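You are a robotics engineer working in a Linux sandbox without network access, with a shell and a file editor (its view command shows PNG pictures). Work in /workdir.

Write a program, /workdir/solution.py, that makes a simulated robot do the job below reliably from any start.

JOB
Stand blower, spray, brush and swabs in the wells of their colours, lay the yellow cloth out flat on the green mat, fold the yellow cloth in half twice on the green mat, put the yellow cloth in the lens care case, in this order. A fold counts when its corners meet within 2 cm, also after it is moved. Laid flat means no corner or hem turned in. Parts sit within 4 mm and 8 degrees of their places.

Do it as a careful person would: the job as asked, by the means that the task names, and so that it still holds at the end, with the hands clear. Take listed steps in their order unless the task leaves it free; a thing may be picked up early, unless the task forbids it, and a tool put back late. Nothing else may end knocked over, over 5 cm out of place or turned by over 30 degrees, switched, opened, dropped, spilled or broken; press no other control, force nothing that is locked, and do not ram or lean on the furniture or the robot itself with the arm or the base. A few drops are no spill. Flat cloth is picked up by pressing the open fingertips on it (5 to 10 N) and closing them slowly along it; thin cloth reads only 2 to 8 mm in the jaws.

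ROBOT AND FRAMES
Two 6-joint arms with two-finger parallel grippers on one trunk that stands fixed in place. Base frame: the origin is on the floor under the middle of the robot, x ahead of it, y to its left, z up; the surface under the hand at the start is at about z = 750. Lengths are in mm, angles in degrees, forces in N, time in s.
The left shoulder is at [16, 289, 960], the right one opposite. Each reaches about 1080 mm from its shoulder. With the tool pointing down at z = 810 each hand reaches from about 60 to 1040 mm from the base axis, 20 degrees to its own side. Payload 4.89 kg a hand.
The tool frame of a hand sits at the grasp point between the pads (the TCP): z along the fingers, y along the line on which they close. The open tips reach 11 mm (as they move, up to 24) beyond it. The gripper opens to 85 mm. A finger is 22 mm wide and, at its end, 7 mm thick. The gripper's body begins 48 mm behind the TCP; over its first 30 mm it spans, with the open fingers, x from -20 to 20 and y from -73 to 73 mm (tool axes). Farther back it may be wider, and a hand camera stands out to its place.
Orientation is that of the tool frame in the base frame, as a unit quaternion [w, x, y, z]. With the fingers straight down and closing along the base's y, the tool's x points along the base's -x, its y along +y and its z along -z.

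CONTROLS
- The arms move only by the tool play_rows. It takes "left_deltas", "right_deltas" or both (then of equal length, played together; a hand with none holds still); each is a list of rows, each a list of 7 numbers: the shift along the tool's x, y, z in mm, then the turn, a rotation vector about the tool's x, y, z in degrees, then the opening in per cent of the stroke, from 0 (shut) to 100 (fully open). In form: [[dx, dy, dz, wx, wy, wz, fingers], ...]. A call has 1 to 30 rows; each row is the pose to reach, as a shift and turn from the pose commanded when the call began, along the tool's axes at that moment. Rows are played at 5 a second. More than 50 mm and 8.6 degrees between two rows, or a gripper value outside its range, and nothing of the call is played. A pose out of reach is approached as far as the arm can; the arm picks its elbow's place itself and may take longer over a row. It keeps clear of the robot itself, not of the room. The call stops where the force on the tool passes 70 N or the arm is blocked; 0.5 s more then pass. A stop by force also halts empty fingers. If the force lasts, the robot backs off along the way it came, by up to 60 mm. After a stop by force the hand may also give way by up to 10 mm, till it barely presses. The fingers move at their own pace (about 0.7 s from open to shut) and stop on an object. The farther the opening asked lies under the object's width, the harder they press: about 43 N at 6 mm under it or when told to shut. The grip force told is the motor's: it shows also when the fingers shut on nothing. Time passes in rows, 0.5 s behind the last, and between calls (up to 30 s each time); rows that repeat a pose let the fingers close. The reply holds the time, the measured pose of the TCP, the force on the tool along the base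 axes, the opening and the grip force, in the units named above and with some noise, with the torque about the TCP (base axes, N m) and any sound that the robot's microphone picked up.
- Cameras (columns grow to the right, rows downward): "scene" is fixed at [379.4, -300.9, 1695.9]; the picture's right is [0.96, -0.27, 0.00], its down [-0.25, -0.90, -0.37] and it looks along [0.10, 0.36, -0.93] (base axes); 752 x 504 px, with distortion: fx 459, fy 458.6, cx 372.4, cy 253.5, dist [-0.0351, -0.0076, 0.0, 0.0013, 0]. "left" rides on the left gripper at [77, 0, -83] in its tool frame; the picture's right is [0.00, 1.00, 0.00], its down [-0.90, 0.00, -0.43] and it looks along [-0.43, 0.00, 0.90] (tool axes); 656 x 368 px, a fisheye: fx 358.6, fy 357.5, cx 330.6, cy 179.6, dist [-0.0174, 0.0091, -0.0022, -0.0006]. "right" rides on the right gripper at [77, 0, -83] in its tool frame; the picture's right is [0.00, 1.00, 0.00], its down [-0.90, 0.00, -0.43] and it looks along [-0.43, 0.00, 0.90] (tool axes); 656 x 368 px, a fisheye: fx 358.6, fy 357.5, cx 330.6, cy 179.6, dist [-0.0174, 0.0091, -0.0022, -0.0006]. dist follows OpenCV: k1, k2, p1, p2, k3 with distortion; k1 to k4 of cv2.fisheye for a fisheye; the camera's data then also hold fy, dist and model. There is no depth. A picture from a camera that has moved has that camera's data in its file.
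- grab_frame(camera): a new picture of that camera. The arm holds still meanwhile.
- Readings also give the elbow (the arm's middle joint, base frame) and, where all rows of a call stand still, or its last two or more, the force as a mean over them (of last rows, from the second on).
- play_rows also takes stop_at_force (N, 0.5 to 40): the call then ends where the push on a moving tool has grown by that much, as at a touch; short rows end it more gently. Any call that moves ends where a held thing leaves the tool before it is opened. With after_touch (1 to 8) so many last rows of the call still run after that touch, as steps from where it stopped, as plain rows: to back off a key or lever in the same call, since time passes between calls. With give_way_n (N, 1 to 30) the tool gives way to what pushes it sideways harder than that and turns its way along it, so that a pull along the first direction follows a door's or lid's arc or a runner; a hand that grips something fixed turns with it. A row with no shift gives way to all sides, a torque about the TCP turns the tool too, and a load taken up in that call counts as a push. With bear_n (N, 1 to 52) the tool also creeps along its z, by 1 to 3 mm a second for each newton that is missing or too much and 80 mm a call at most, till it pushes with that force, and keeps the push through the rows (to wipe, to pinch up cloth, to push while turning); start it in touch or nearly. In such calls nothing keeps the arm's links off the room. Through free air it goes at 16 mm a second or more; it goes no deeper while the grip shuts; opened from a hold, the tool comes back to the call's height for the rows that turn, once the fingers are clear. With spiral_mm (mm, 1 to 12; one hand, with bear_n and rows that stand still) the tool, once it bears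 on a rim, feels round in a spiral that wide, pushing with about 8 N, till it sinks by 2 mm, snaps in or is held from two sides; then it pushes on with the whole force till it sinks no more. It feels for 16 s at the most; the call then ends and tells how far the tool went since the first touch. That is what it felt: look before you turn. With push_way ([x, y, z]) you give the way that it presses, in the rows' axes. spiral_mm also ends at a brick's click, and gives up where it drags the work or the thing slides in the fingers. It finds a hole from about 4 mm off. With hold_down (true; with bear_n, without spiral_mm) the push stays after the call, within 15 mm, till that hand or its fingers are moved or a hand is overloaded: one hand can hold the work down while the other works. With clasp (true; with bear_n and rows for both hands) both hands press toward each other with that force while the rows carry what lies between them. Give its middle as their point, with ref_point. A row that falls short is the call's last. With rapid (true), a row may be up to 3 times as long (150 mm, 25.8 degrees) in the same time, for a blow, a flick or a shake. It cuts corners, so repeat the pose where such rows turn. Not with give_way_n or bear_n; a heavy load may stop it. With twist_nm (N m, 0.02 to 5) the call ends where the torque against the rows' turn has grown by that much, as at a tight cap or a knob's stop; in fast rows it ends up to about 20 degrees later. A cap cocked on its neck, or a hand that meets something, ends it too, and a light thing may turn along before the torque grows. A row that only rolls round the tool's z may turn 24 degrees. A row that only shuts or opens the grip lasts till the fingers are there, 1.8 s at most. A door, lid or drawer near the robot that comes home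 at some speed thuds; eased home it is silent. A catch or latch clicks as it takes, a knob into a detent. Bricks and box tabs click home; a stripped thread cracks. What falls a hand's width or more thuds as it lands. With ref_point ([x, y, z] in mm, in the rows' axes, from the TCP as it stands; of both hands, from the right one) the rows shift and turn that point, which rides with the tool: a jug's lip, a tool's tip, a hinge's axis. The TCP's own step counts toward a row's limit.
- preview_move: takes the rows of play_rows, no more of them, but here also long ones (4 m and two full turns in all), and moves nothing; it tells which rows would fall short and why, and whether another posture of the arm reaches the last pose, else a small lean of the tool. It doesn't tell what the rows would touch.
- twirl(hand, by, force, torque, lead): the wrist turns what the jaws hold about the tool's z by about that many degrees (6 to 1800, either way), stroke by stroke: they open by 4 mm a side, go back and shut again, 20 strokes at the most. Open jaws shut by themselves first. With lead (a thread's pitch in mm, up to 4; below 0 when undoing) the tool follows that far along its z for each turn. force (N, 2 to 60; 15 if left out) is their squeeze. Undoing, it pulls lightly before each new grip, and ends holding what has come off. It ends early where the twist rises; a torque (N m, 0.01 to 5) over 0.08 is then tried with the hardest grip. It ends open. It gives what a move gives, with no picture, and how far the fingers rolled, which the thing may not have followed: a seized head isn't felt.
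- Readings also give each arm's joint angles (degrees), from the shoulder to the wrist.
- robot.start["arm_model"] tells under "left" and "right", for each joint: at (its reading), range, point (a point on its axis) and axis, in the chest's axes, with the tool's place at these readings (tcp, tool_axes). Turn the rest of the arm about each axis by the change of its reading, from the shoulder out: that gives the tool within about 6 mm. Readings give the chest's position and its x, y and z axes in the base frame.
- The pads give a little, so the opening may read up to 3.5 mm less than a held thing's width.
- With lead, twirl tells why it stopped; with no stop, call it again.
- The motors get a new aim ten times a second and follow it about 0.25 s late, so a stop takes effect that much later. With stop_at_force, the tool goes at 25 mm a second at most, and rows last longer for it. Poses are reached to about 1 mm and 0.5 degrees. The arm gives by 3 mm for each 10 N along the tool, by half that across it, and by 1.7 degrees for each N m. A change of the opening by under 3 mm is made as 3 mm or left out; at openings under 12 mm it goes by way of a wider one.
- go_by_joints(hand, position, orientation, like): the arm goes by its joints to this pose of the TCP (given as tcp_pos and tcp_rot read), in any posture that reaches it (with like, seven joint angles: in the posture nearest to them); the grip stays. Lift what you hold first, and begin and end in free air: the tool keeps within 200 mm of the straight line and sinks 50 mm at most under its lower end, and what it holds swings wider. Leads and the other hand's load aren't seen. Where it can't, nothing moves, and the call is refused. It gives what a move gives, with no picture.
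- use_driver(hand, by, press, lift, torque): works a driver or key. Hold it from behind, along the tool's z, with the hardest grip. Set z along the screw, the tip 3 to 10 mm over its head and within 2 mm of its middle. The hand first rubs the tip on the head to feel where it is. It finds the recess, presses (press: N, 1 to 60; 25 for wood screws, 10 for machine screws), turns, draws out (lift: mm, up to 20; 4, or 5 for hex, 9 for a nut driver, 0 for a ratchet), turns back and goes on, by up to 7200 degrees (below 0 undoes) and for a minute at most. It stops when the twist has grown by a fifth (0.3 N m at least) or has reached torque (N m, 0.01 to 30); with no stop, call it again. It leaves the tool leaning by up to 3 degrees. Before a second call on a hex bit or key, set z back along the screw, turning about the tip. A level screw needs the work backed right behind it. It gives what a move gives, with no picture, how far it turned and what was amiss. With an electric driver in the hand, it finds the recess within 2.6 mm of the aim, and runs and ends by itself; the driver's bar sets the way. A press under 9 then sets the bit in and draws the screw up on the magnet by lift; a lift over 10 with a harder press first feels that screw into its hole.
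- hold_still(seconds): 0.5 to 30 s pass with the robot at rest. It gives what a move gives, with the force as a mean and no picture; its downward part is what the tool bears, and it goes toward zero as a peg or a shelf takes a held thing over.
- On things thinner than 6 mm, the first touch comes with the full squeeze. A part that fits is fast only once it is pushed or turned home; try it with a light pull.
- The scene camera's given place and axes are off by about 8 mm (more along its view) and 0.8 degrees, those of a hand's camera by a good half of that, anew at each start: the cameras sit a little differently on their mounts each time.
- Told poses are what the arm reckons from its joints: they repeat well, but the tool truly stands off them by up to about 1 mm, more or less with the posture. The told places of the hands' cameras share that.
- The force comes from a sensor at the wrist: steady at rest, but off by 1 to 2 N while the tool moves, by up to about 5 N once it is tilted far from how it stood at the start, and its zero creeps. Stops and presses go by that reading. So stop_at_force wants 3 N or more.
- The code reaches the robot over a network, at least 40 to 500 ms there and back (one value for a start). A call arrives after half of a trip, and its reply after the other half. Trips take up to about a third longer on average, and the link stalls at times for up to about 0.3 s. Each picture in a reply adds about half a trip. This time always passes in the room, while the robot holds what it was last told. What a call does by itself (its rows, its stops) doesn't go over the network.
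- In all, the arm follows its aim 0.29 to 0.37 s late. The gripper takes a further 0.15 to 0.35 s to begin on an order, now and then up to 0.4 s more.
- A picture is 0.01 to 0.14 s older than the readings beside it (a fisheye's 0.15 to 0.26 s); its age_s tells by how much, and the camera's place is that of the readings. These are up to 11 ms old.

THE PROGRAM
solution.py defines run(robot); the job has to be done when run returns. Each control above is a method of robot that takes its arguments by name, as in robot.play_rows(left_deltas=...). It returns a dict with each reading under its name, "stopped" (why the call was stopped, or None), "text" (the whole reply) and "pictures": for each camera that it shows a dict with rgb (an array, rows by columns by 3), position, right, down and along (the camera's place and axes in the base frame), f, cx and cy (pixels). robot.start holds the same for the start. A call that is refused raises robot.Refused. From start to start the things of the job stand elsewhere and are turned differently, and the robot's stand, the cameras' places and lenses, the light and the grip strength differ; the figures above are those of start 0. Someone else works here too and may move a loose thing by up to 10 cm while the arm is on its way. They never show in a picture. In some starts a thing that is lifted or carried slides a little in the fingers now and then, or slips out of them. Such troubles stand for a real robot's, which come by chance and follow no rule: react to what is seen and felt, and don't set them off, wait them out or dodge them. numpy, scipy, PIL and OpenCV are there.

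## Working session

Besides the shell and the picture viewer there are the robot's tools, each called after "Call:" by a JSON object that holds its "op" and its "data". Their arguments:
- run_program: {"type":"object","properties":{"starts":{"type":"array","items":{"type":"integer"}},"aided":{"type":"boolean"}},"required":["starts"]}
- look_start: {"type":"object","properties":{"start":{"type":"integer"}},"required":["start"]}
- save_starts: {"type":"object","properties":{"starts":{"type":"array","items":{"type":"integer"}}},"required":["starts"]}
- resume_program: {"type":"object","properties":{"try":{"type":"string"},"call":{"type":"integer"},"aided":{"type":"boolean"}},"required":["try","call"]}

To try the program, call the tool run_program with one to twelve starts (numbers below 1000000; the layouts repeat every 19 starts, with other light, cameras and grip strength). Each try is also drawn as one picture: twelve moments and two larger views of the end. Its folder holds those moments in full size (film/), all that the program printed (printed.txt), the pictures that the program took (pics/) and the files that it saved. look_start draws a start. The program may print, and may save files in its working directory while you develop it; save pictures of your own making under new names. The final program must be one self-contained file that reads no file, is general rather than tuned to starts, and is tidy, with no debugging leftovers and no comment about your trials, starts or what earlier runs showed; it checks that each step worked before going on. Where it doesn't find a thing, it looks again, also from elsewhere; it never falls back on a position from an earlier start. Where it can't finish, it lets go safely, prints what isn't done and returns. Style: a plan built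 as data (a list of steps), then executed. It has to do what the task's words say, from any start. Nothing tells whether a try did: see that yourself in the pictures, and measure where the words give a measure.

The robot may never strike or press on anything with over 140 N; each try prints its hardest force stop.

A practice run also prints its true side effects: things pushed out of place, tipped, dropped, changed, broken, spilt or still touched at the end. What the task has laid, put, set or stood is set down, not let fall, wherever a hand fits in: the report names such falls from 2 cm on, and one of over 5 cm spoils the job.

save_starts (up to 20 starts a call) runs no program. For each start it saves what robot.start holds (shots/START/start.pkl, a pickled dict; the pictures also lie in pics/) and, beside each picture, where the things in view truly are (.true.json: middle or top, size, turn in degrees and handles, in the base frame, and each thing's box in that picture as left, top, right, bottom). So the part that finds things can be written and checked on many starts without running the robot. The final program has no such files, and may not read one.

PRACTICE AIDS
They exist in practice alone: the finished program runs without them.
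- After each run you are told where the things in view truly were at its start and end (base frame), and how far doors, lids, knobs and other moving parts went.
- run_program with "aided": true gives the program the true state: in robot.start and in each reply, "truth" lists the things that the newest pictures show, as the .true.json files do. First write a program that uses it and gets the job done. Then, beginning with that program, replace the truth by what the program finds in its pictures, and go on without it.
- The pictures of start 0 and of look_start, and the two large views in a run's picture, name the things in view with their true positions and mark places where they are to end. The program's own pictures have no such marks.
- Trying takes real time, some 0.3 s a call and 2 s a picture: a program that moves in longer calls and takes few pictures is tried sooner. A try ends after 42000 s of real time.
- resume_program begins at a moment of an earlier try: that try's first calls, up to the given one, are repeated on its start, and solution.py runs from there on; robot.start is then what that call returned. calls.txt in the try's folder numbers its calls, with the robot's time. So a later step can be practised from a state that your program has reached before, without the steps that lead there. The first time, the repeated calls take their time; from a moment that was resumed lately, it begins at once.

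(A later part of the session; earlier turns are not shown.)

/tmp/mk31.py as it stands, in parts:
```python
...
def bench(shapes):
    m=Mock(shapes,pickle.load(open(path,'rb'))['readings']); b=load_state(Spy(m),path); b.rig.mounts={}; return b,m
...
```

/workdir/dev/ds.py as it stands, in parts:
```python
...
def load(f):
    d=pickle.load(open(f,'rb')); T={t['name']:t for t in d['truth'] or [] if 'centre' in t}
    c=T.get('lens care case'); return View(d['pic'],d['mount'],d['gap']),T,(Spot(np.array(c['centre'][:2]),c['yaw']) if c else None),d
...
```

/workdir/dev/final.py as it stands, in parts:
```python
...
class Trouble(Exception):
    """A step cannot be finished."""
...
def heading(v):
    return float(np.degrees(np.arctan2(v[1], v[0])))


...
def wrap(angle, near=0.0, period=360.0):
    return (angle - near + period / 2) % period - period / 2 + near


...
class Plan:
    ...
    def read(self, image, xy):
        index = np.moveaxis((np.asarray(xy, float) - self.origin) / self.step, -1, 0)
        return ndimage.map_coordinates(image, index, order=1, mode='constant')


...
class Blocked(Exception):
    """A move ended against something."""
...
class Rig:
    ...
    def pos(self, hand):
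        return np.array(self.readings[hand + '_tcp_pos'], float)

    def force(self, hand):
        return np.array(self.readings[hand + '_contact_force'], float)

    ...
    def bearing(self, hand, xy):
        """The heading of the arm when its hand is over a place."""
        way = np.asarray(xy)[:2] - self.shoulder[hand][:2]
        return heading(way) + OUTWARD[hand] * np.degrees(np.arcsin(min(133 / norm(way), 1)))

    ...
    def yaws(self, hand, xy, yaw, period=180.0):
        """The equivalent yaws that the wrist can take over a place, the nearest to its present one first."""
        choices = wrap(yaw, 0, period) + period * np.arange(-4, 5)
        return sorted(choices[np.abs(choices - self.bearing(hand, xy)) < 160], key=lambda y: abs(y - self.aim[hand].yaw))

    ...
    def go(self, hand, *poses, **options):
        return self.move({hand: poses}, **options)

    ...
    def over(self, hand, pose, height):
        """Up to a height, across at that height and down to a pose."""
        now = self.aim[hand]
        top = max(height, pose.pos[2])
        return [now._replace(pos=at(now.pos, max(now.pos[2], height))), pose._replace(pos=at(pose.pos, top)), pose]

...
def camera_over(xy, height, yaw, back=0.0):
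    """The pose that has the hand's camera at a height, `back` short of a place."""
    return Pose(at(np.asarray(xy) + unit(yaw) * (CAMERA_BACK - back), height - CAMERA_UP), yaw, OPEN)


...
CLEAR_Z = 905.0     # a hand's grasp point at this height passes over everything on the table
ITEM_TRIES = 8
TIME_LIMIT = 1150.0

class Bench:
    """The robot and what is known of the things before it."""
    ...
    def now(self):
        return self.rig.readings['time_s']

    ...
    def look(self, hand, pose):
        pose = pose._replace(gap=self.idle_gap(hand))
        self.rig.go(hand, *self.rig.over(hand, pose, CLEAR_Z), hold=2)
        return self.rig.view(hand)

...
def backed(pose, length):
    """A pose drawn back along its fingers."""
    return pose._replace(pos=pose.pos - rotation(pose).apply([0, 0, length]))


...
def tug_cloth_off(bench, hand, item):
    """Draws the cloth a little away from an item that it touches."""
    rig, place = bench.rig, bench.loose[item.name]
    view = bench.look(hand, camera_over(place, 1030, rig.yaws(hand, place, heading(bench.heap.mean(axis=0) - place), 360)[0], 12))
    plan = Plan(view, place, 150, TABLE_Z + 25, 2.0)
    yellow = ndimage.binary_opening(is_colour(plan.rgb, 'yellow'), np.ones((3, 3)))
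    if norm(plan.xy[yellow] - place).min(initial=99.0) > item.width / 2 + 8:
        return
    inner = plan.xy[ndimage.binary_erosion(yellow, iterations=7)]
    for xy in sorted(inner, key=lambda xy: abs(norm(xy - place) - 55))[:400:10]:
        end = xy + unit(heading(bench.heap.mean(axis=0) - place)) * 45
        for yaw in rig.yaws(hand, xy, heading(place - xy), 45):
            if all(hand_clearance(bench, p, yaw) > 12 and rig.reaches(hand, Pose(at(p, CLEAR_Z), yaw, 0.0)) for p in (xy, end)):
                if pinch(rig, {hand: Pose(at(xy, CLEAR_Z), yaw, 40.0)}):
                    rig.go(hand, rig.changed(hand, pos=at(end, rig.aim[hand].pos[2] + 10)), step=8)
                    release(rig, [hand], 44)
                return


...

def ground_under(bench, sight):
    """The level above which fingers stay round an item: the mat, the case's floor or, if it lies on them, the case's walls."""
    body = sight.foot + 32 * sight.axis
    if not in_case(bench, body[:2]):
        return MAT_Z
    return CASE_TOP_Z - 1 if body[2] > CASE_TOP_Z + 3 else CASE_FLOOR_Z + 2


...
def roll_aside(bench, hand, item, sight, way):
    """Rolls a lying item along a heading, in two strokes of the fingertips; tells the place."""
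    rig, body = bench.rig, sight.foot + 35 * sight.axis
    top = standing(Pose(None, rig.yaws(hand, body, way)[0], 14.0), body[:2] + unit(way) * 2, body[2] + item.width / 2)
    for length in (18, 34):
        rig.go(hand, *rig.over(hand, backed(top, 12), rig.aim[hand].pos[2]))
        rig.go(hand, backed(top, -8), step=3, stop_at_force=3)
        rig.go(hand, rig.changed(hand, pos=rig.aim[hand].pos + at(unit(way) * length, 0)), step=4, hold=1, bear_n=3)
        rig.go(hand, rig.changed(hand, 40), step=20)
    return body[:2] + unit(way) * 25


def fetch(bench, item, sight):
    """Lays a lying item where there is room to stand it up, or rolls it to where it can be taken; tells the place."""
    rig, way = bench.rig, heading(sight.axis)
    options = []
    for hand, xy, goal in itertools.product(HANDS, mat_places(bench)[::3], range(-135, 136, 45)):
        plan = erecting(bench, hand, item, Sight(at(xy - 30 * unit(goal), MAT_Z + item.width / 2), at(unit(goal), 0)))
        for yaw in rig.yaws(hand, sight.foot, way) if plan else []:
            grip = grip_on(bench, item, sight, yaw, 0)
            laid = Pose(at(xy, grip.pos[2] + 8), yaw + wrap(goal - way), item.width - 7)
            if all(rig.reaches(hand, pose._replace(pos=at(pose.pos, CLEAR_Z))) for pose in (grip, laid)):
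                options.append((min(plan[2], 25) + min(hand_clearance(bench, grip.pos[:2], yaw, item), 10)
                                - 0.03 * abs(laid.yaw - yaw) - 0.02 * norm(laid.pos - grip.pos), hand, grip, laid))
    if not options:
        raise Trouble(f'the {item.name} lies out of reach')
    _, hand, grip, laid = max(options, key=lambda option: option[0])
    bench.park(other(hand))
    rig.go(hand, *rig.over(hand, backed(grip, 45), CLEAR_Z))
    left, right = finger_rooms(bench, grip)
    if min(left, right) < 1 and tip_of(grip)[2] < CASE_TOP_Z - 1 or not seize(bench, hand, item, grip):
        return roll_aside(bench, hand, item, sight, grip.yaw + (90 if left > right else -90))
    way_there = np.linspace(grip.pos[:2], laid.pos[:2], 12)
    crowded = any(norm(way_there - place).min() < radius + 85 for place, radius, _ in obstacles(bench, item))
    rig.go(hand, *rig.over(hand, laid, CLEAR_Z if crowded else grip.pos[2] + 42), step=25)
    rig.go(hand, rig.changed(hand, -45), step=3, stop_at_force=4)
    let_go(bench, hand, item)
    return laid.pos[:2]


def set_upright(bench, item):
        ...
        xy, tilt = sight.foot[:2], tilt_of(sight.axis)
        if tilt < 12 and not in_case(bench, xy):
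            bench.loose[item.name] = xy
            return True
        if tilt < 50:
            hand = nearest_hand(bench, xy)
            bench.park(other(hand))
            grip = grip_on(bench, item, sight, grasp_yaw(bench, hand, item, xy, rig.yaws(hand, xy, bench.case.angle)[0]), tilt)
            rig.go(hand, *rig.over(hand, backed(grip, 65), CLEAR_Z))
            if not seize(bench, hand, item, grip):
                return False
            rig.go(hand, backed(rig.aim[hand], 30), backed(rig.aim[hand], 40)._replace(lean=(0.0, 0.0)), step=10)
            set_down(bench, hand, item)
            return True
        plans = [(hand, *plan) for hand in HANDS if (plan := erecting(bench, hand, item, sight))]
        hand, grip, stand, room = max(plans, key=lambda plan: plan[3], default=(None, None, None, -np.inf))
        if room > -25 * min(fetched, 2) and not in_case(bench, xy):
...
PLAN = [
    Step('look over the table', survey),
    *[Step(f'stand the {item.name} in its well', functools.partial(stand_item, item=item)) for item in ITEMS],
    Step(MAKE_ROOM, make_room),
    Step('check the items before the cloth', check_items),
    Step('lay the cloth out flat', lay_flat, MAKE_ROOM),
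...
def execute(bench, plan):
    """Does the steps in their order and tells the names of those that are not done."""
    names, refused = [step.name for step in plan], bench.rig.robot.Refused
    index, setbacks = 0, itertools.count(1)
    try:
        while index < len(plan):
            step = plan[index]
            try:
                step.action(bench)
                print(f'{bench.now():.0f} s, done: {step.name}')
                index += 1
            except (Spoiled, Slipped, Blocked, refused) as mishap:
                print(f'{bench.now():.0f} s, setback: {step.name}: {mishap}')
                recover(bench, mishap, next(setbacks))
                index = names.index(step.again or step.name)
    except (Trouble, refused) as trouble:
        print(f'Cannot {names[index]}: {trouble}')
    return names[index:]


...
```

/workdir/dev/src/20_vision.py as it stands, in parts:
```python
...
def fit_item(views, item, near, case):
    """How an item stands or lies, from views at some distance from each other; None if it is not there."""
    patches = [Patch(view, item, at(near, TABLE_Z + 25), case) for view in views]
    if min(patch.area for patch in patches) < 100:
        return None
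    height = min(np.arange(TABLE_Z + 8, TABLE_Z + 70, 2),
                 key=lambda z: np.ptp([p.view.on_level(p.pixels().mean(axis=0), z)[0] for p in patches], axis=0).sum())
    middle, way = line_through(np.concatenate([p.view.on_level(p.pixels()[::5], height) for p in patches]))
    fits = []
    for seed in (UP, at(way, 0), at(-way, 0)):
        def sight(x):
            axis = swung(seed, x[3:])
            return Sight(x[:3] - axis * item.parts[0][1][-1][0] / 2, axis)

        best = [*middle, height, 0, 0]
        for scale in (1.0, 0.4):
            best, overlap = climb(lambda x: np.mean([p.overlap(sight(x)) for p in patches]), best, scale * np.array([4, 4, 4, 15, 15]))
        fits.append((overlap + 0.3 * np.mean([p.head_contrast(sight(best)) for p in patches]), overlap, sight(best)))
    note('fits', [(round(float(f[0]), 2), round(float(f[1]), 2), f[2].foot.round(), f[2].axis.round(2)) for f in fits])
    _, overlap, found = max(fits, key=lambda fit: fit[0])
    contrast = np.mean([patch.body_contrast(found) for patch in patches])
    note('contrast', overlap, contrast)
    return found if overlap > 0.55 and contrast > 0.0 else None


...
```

```bash
cd /workdir/dev; python3 - <<'E'
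def sub(p,old,new,n=1):
    s=open(p).read(); assert s.count(old)==n,(old,s.count(old)); open(p,'w').write(s.replace(old,new))
sub('src/20_vision.py','contrast > 0.0 else','contrast > 0.3 else')
p='src/40_items.py'
sub(p,'TIME_LIMIT = 1150.0','TIME_LIMIT = 2400.0')
sub(p,"""    view = bench.look(hand, camera_over(place, 1030, rig.yaws(hand, place, heading(bench.heap.mean(axis=0) - place), 360)[0], 12))
""","""    bearing = rig.bearing(hand, place)
    toward = bearing + np.clip(wrap(heading(bench.heap.mean(axis=0) - place) - bearing), -150, 150)
    view = bench.look(hand, camera_over(place, 1030, toward, 12))
""")
sub(p,'''def ground_under(bench, sight):''','''def approach(rig, hand, pose):
    """Takes a hand over a pose, then down to it so slowly that it stops at whatever is in its way."""
    rig.go(hand, *rig.over(hand, pose, CLEAR_Z)[:-1])
    if rig.go(hand, pose, step=5, stop_at_force=8):
        raise Blocked('something is in the way of the hand')


def ground_under(bench, sight):''')
sub(p,"rig.go(hand, *rig.over(hand, backed(grip, 45), CLEAR_Z))","approach(rig, hand, backed(grip, 45))",2)
sub(p,"rig.go(hand, *rig.over(hand, backed(grip, 65), CLEAR_Z))","approach(rig, hand, backed(grip, 65))")
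sub(p,"rig.go(hand, *rig.over(hand, backed(top, 12), rig.aim[hand].pos[2]))","rig.go(hand, *rig.over(hand, backed(top, 12), rig.aim[hand].pos[2]), step=10)")
p='src/90_main.py'
sub(p,"""    except (Trouble, refused) as trouble:
        print(f'Cannot {names[index]}: {trouble}')
""","""    except Exception as trouble:    # whatever ends the job, the hands have to be freed afterwards
        print(f'Cannot {names[index]}: {type(trouble).__name__}: {trouble}')
""")
E
./mk.sh; grep -n "\.yaws(.*\[0\]" src/*.py | cut -c1-190; sed -n '/^def give_up_hold/,/^def /p' src/50_cloth.py; grep -n -A3 "^def wrap" src/10_camera.py; head -50 /tmp/mk31.py; (timeout 100 python3 /tmp/mk31.py | tail -8; timeout 100 python3 /tmp/mk47.py | tail -8) 2>&1 | cut -c1-200; python3 strip.py; cp final.py ../solution.py
```

```text
src/40_items.py:373:                           rig.yaws(hand, well, bench.case.angle)[0], 50)
src/40_items.py:413:    view = bench.look('left', bench.within_reach('left', camera_over(row, 1080, bench.rig.yaws('left', row, bench.case.angle)[0], 80)))
src/40_items.py:504:    top = standing(Pose(None, rig.yaws(hand, body, way)[0], 14.0), body[:2] + unit(way) * 2, body[2] + item.width / 2)
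src/40_items.py:557:            grip = grip_on(bench, item, sight, grasp_yaw(bench, hand, item, xy, rig.yaws(hand, xy, bench.case.angle)[0]), tilt)
def give_up_hold(bench):
    """After a slip or a stop: lays on the mat what a hand still holds, and clears the hands."""
    rig, bench.busy = bench.rig, None
    for hand in HANDS:
        rig.sync(hand)
    holders = [hand for hand in HANDS if rig.pinches(hand)][:1]
    with contextlib.suppress(Slipped, Blocked):
        for hand in holders:
            free = other(hand)
            rig.go(free, rig.changed(free, gap=30.0), hold=2)
            rig.go(free, rig.changed(free, pos=rig.aim[free].pos + [0, OUTWARD[free] * 60, 30]), step=20)
            bench.park(free)
            over_mat = rig.changed(hand, pos=at(bench.on_mat(-60, 0), 1030), lean=(0.0, 0.0))
            rig.go(hand, *rig.over(hand, over_mat, 1030), over_mat._replace(pos=at(bench.on_mat(70, 0), 800)), step=30)
            release(rig, [hand], 40)
            return
    clear_hands(bench)


def together(*stations):
41:def wrap(angle, near=0.0, period=360.0):
42-    return (angle - near + period / 2) % period - period / 2 + near
43-
44-
import sys; sys.argv=['x','176']; sys.path.insert(0,'/workdir/dev')
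from mock import *
import shutil
exec(open('/workdir/dev/e31.py').read(), lib.__dict__)
path='/workdir/runs/007_start64/state_room.pkl'
def bench(shapes):
    m=Mock(shapes,pickle.load(open(path,'rb'))['readings']); b=load_state(Spy(m),path); b.rig.mounts={}; return b,m
lib.locate_case=lambda bench,hand,view=None: bench.case
lib.find_case=lambda *a: None
lib.TWO_LAYERS=1.5
def stage(f,shapes,pushes=(),tag=''):
    b,m=bench(shapes); pushes=list(pushes); di=lib.smooth
    def d(*a): di(*a); m.shapes=pushes.pop(0)
    lib.smooth=d
    if f is not lay_flat: see_cloth(b,shapes[0].mean(0))
    f(b); lib.smooth=di; save_state(b,'x'); print('done',f.__name__,round(DEV['t']),end='; '); shutil.copy('log.txt',f'log_{f.__name__}{tag}.txt'); return b
stage(lay_flat,[rec('007_start64/v117'),rec('007_start49/v161'),box_corners([564,2],[232,246],2)],[[box_corners([545,2],[246,246],1)]])
stage(fold_once,[box_corners([545,2],[246,246],1),box_corners([545,6],[128,246],35)])
stage(fold_again,[box_corners([545,6],[128,246],35),box_corners([520,-4],[126,126],1)])
b,m=bench([0]); tray=on_case(b.case,TRAY_MIDDLE)
b=stage(pack,[box_corners([520,-4],[126,126],1)]+[box_corners(tray,[126,126],b.case.angle)])
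hang_out(b,b.cloth,0); print('hang ok')
done lay_flat 88; done fold_once 36; done fold_again 61; done pack 56; hang ok
16 s, done: a
16 s, done: b
16 s, done: c
[]
217 s, done: a
217 s, setback: b: row 1
Cannot b: Trouble: it takes too long
['b', 'c']
undefined set()
unused set()
long lines [] semicolons ['Lengths are in mm, angles in degrees, forces in N; places are in the base frame.', "    print('Not done: ' + '; '.join(undone) if undone else 'The job is done.')"]
2377 lines
```

```bash
cd /workdir; cat runs/047_start275/printed.txt | tail -30; cat runs/047_start275/calls.txt | tail -8; ls runs/047_start275/pics | grep png | tr '\n' ' '
```

```text
13 s, done: look over the table
Traceback (most recent call last):
  File "solution.py", line 2350, in run
    undone = execute(bench, PLAN)
  File "solution.py", line 2336, in execute
    step.action(bench)
    ~~~~~~~~~~~^^^^^^^
  File "solution.py", line 1328, in stand_item
    if (pick_item(bench, hand, item, poses[0].yaw if poses else rig.aim[hand].yaw)
        ~~~~~~~~~^^^^^^^^^^^^^^^^^^^^^^^^^^^^^^^^^^^^^^^^^^^^^^^^^^^^^^^^^^^^^^^^^
  File "solution.py", line 1220, in pick_item
    tug_cloth_off(bench, hand, item)
    ~~~~~~~~~~~~~^^^^^^^^^^^^^^^^^^^
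  File "solution.py", line 1199, in tug_cloth_off
    view = bench.look(hand, camera_over(place, 1030, rig.yaws(hand, place, heading(bench.heap.mean(axis=0) - place), 360)[0], 12))
                                                     ~~~~~~~~~~~~~~~~~~~~~~~~~~~~~~~~~~~~~~~~~~~~~~~~~~~~~~~~~~~~~~~~~~~~^^^
IndexError: list index out of range
5 6.7 s grab_frame
6 9.8 s play_rows
7 9.9 s grab_frame
8 10.0 s grab_frame
9 13.1 s play_rows
10 13.2 s grab_frame
11 13.3 s grab_frame
12 33.3 s play_rows
000_left.png 000_right.png 000_scene.png 002_scene.png 004_left.png 005_right.png 008_left.png 009_right.png 011_left.png 012_right.png 
```

```bash
cd /workdir/dev; cp final.py final_v3.py; python3 - <<'E'
import pickle,glob,numpy as np
f=sorted(glob.glob('/workdir/shots/*/start.pkl'))[0]; s=pickle.load(open(f,'rb'))
model={h:{'point':[np.asarray(s['arm_model'][h]['point'][0]).tolist()]} for h in('left','right')}
src=open('final.py').read()+f'''

import time as _time


def run(robot):
    began = _time.time()
    robot.start.setdefault('arm_model', {model!r})
    robot.start.setdefault('pictures', {{}})
    bench = Bench(robot)
    first, play = bench.now(), bench.rig.play

    def guarded(rows, options):
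        if _time.time() - began > 270 or bench.now() - first > 170:
            raise Trouble('test guard')
        done = play(rows, options)
        print(round(bench.now()), round(_time.time() - began), done, options, [(h, bench.rig.pos(h).round().tolist(), bench.rig.force(h).round().tolist()) for h in rows])
        return done
    bench.rig.play = guarded
    print('left over', execute(bench, PLAN[:2]))
'''
open('../solution.py','w').write(src); compile(src,'x','exec'); print(model)
E
```

```text
{'left': {'point': [[60.0, 420.0, 0.0]]}, 'right': {'point': [[60.0, -420.0, 0.0]]}}
```

Call:
{"op": "resume_program", "data": {"try": "047_start275", "call": 1}}

```text
start 275: the program ran to its end; ended at 62 s after 19 calls; force stops 0; side effects: lk cloth is still touched; picture: runs/048_start275/film.png
truly, at the start (base frame, mm): lens care case middle [654.0, 270.0, 766.0], turned -32.0 degrees; orange air blower middle [741.0, -389.0, 799.0], turned -37.0 degrees; blue spray bottle middle [555.0, -219.0, 791.0], turned 171.0 degrees; green lens brush middle [639.0, -288.0, 794.0], turned -128.0 degrees; purple swab tube middle [632.0, -375.0, 787.0], turned -41.0 degrees; yellow cloth middle [724.0, -220.0, 764.0], its own corners [[700.0, -135.0, 751.0], [674.0, -226.0, 751.0], [705.0, -349.0, 751.0], [828.0, -178.0, 752.0]], 43% lying open; green mat top [644.0, 60.0, 752.0], turned -90.0 degrees; lens care case top [634.0, 239.0, 757.0], turned -32.0 degrees; lens cap middle [883.0, -383.0, 822.0], turned -78.0 degrees; focus ring middle [892.0, -381.0, 822.0], turned to 20.0 degrees (shut 0.0, open 120.0); tilt foot middle [926.0, -306.0, 857.0], turned -78.0 degrees; white power plug middle [583.0, -653.0, 755.0], turned 0.0 degrees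; red video plug middle [626.0, -653.0, 756.0], turned 0.0 degrees; white power plug middle [541.0, -653.0, 755.0], turned 0.0 degrees; red video plug middle [668.0, -653.0, 756.0], turned 0.0 degrees; console power button middle [924.0, 107.0, 788.0], slid to -0.0 (shut 0.0, open 2.0)
truly, at the end (base frame, mm): lens care case middle [654.0, 270.0, 766.0], turned -32.0 degrees; orange air blower middle [741.0, -389.0, 799.0], turned -37.0 degrees; blue spray bottle middle [555.0, -219.0, 791.0], turned 171.0 degrees; green lens brush middle [639.0, -288.0, 794.0], turned -128.0 degrees; purple swab tube middle [632.0, -375.0, 787.0], turned -41.0 degrees; yellow cloth middle [694.0, -217.0, 765.0], its own corners [[701.0, -133.0, 751.0], [646.0, -221.0, 751.0], [687.0, -349.0, 751.0], [798.0, -189.0, 755.0]], 40% lying open; green mat top [644.0, 60.0, 752.0], turned -90.0 degrees; lens care case top [634.0, 239.0, 757.0], turned -32.0 degrees; lens cap middle [883.0, -383.0, 822.0], turned -78.0 degrees; focus ring middle [892.0, -381.0, 822.0], turned to 20.0 degrees (shut 0.0, open 120.0); tilt foot middle [926.0, -306.0, 857.0], turned -78.0 degrees; rubber foot middle [931.0, -172.0, 868.0], turned -78.0 degrees; projector middle [1017.0, -270.0, 810.0], turned -78.0 degrees; rubber foot middle [980.0, -395.0, 868.0], turned -78.0 degrees; dust filter middle [1015.0, -125.0, 817.0], turned -78.0 degrees; folded orange t-shirt middle [355.0, 781.0, 750.0], turned -1.0 degrees
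truly, parts that move: focus ring turns from 0 (shut) to 120 (open) degrees: 20 at the start, 20 to 20 on the way, 20 at the end; console power button slides from 0 (shut) to 2 (open) mm: -0 at the start, -0 to -0 on the way, -0 at the end; brown spares box right lid wing turns from 90 (shut) to 0 (open) degrees: 0 at the start, 0 to 0 on the way, 0 at the end; brown spares box lid flap turns from 90 (shut) to 0 (open) degrees: 0 at the start, 0 to 0 on the way, 0 at the end
7 17 13 {} [('left', [587.0, 280.0, 926.0], [0.0, -1.0, -1.0]), ('right', [586.0, -174.0, 928.0], [0.0, 0.0, 0.0])]
10 30 12 {} [('left', [536.0, 294.0, 1016.0], [1.0, -1.0, -0.0]), ('right', [536.0, -187.0, 1017.0], [-0.0, 0.0, -0.0])]
13 42 12 {} [('left', [583.0, 325.0, 967.0], [0.0, -0.0, 0.0]), ('right', [583.0, -219.0, 968.0], [-0.0, 0.0, -0.0])]
13 s, done: look over the table
40 130 12 {} [('left', [340.0, 520.0, 1030.0], [1.0, -0.0, -1.0])]
44 142 17 {} [('right', [678.0, -241.0, 956.0], [-0.0, -0.0, -0.0])]
48 152 16 {} [('right', [755.0, -258.0, 948.0], [-0.0, 0.0, -0.0])]
54 180 26 {} [('right', [756.0, -233.0, 781.0], [-0.0, 0.0, 0.0])]
56 203 6 {'bear_n': 7} [('right', [756.0, -233.0, 774.0], [-2.0, -0.0, 8.0])]
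58 236 5 {'bear_n': 7} [('right', [757.0, -234.0, 776.0], [-0.0, -1.0, 6.0])]
60 254 3 {} [('right', [756.0, -234.0, 787.0], [-0.0, -0.0, -0.0])]
62 281 6 {} [('right', [710.0, -241.0, 797.0], [0.0, 0.0, -0.0])]
Cannot stand the blower in its well: Trouble: test guard
left over ['stand the blower in its well']
```

```bash
cd /workdir; cp solution.py dev/test_short.py; cp dev/final_v3.py solution.py
```

```text
(no output)
```

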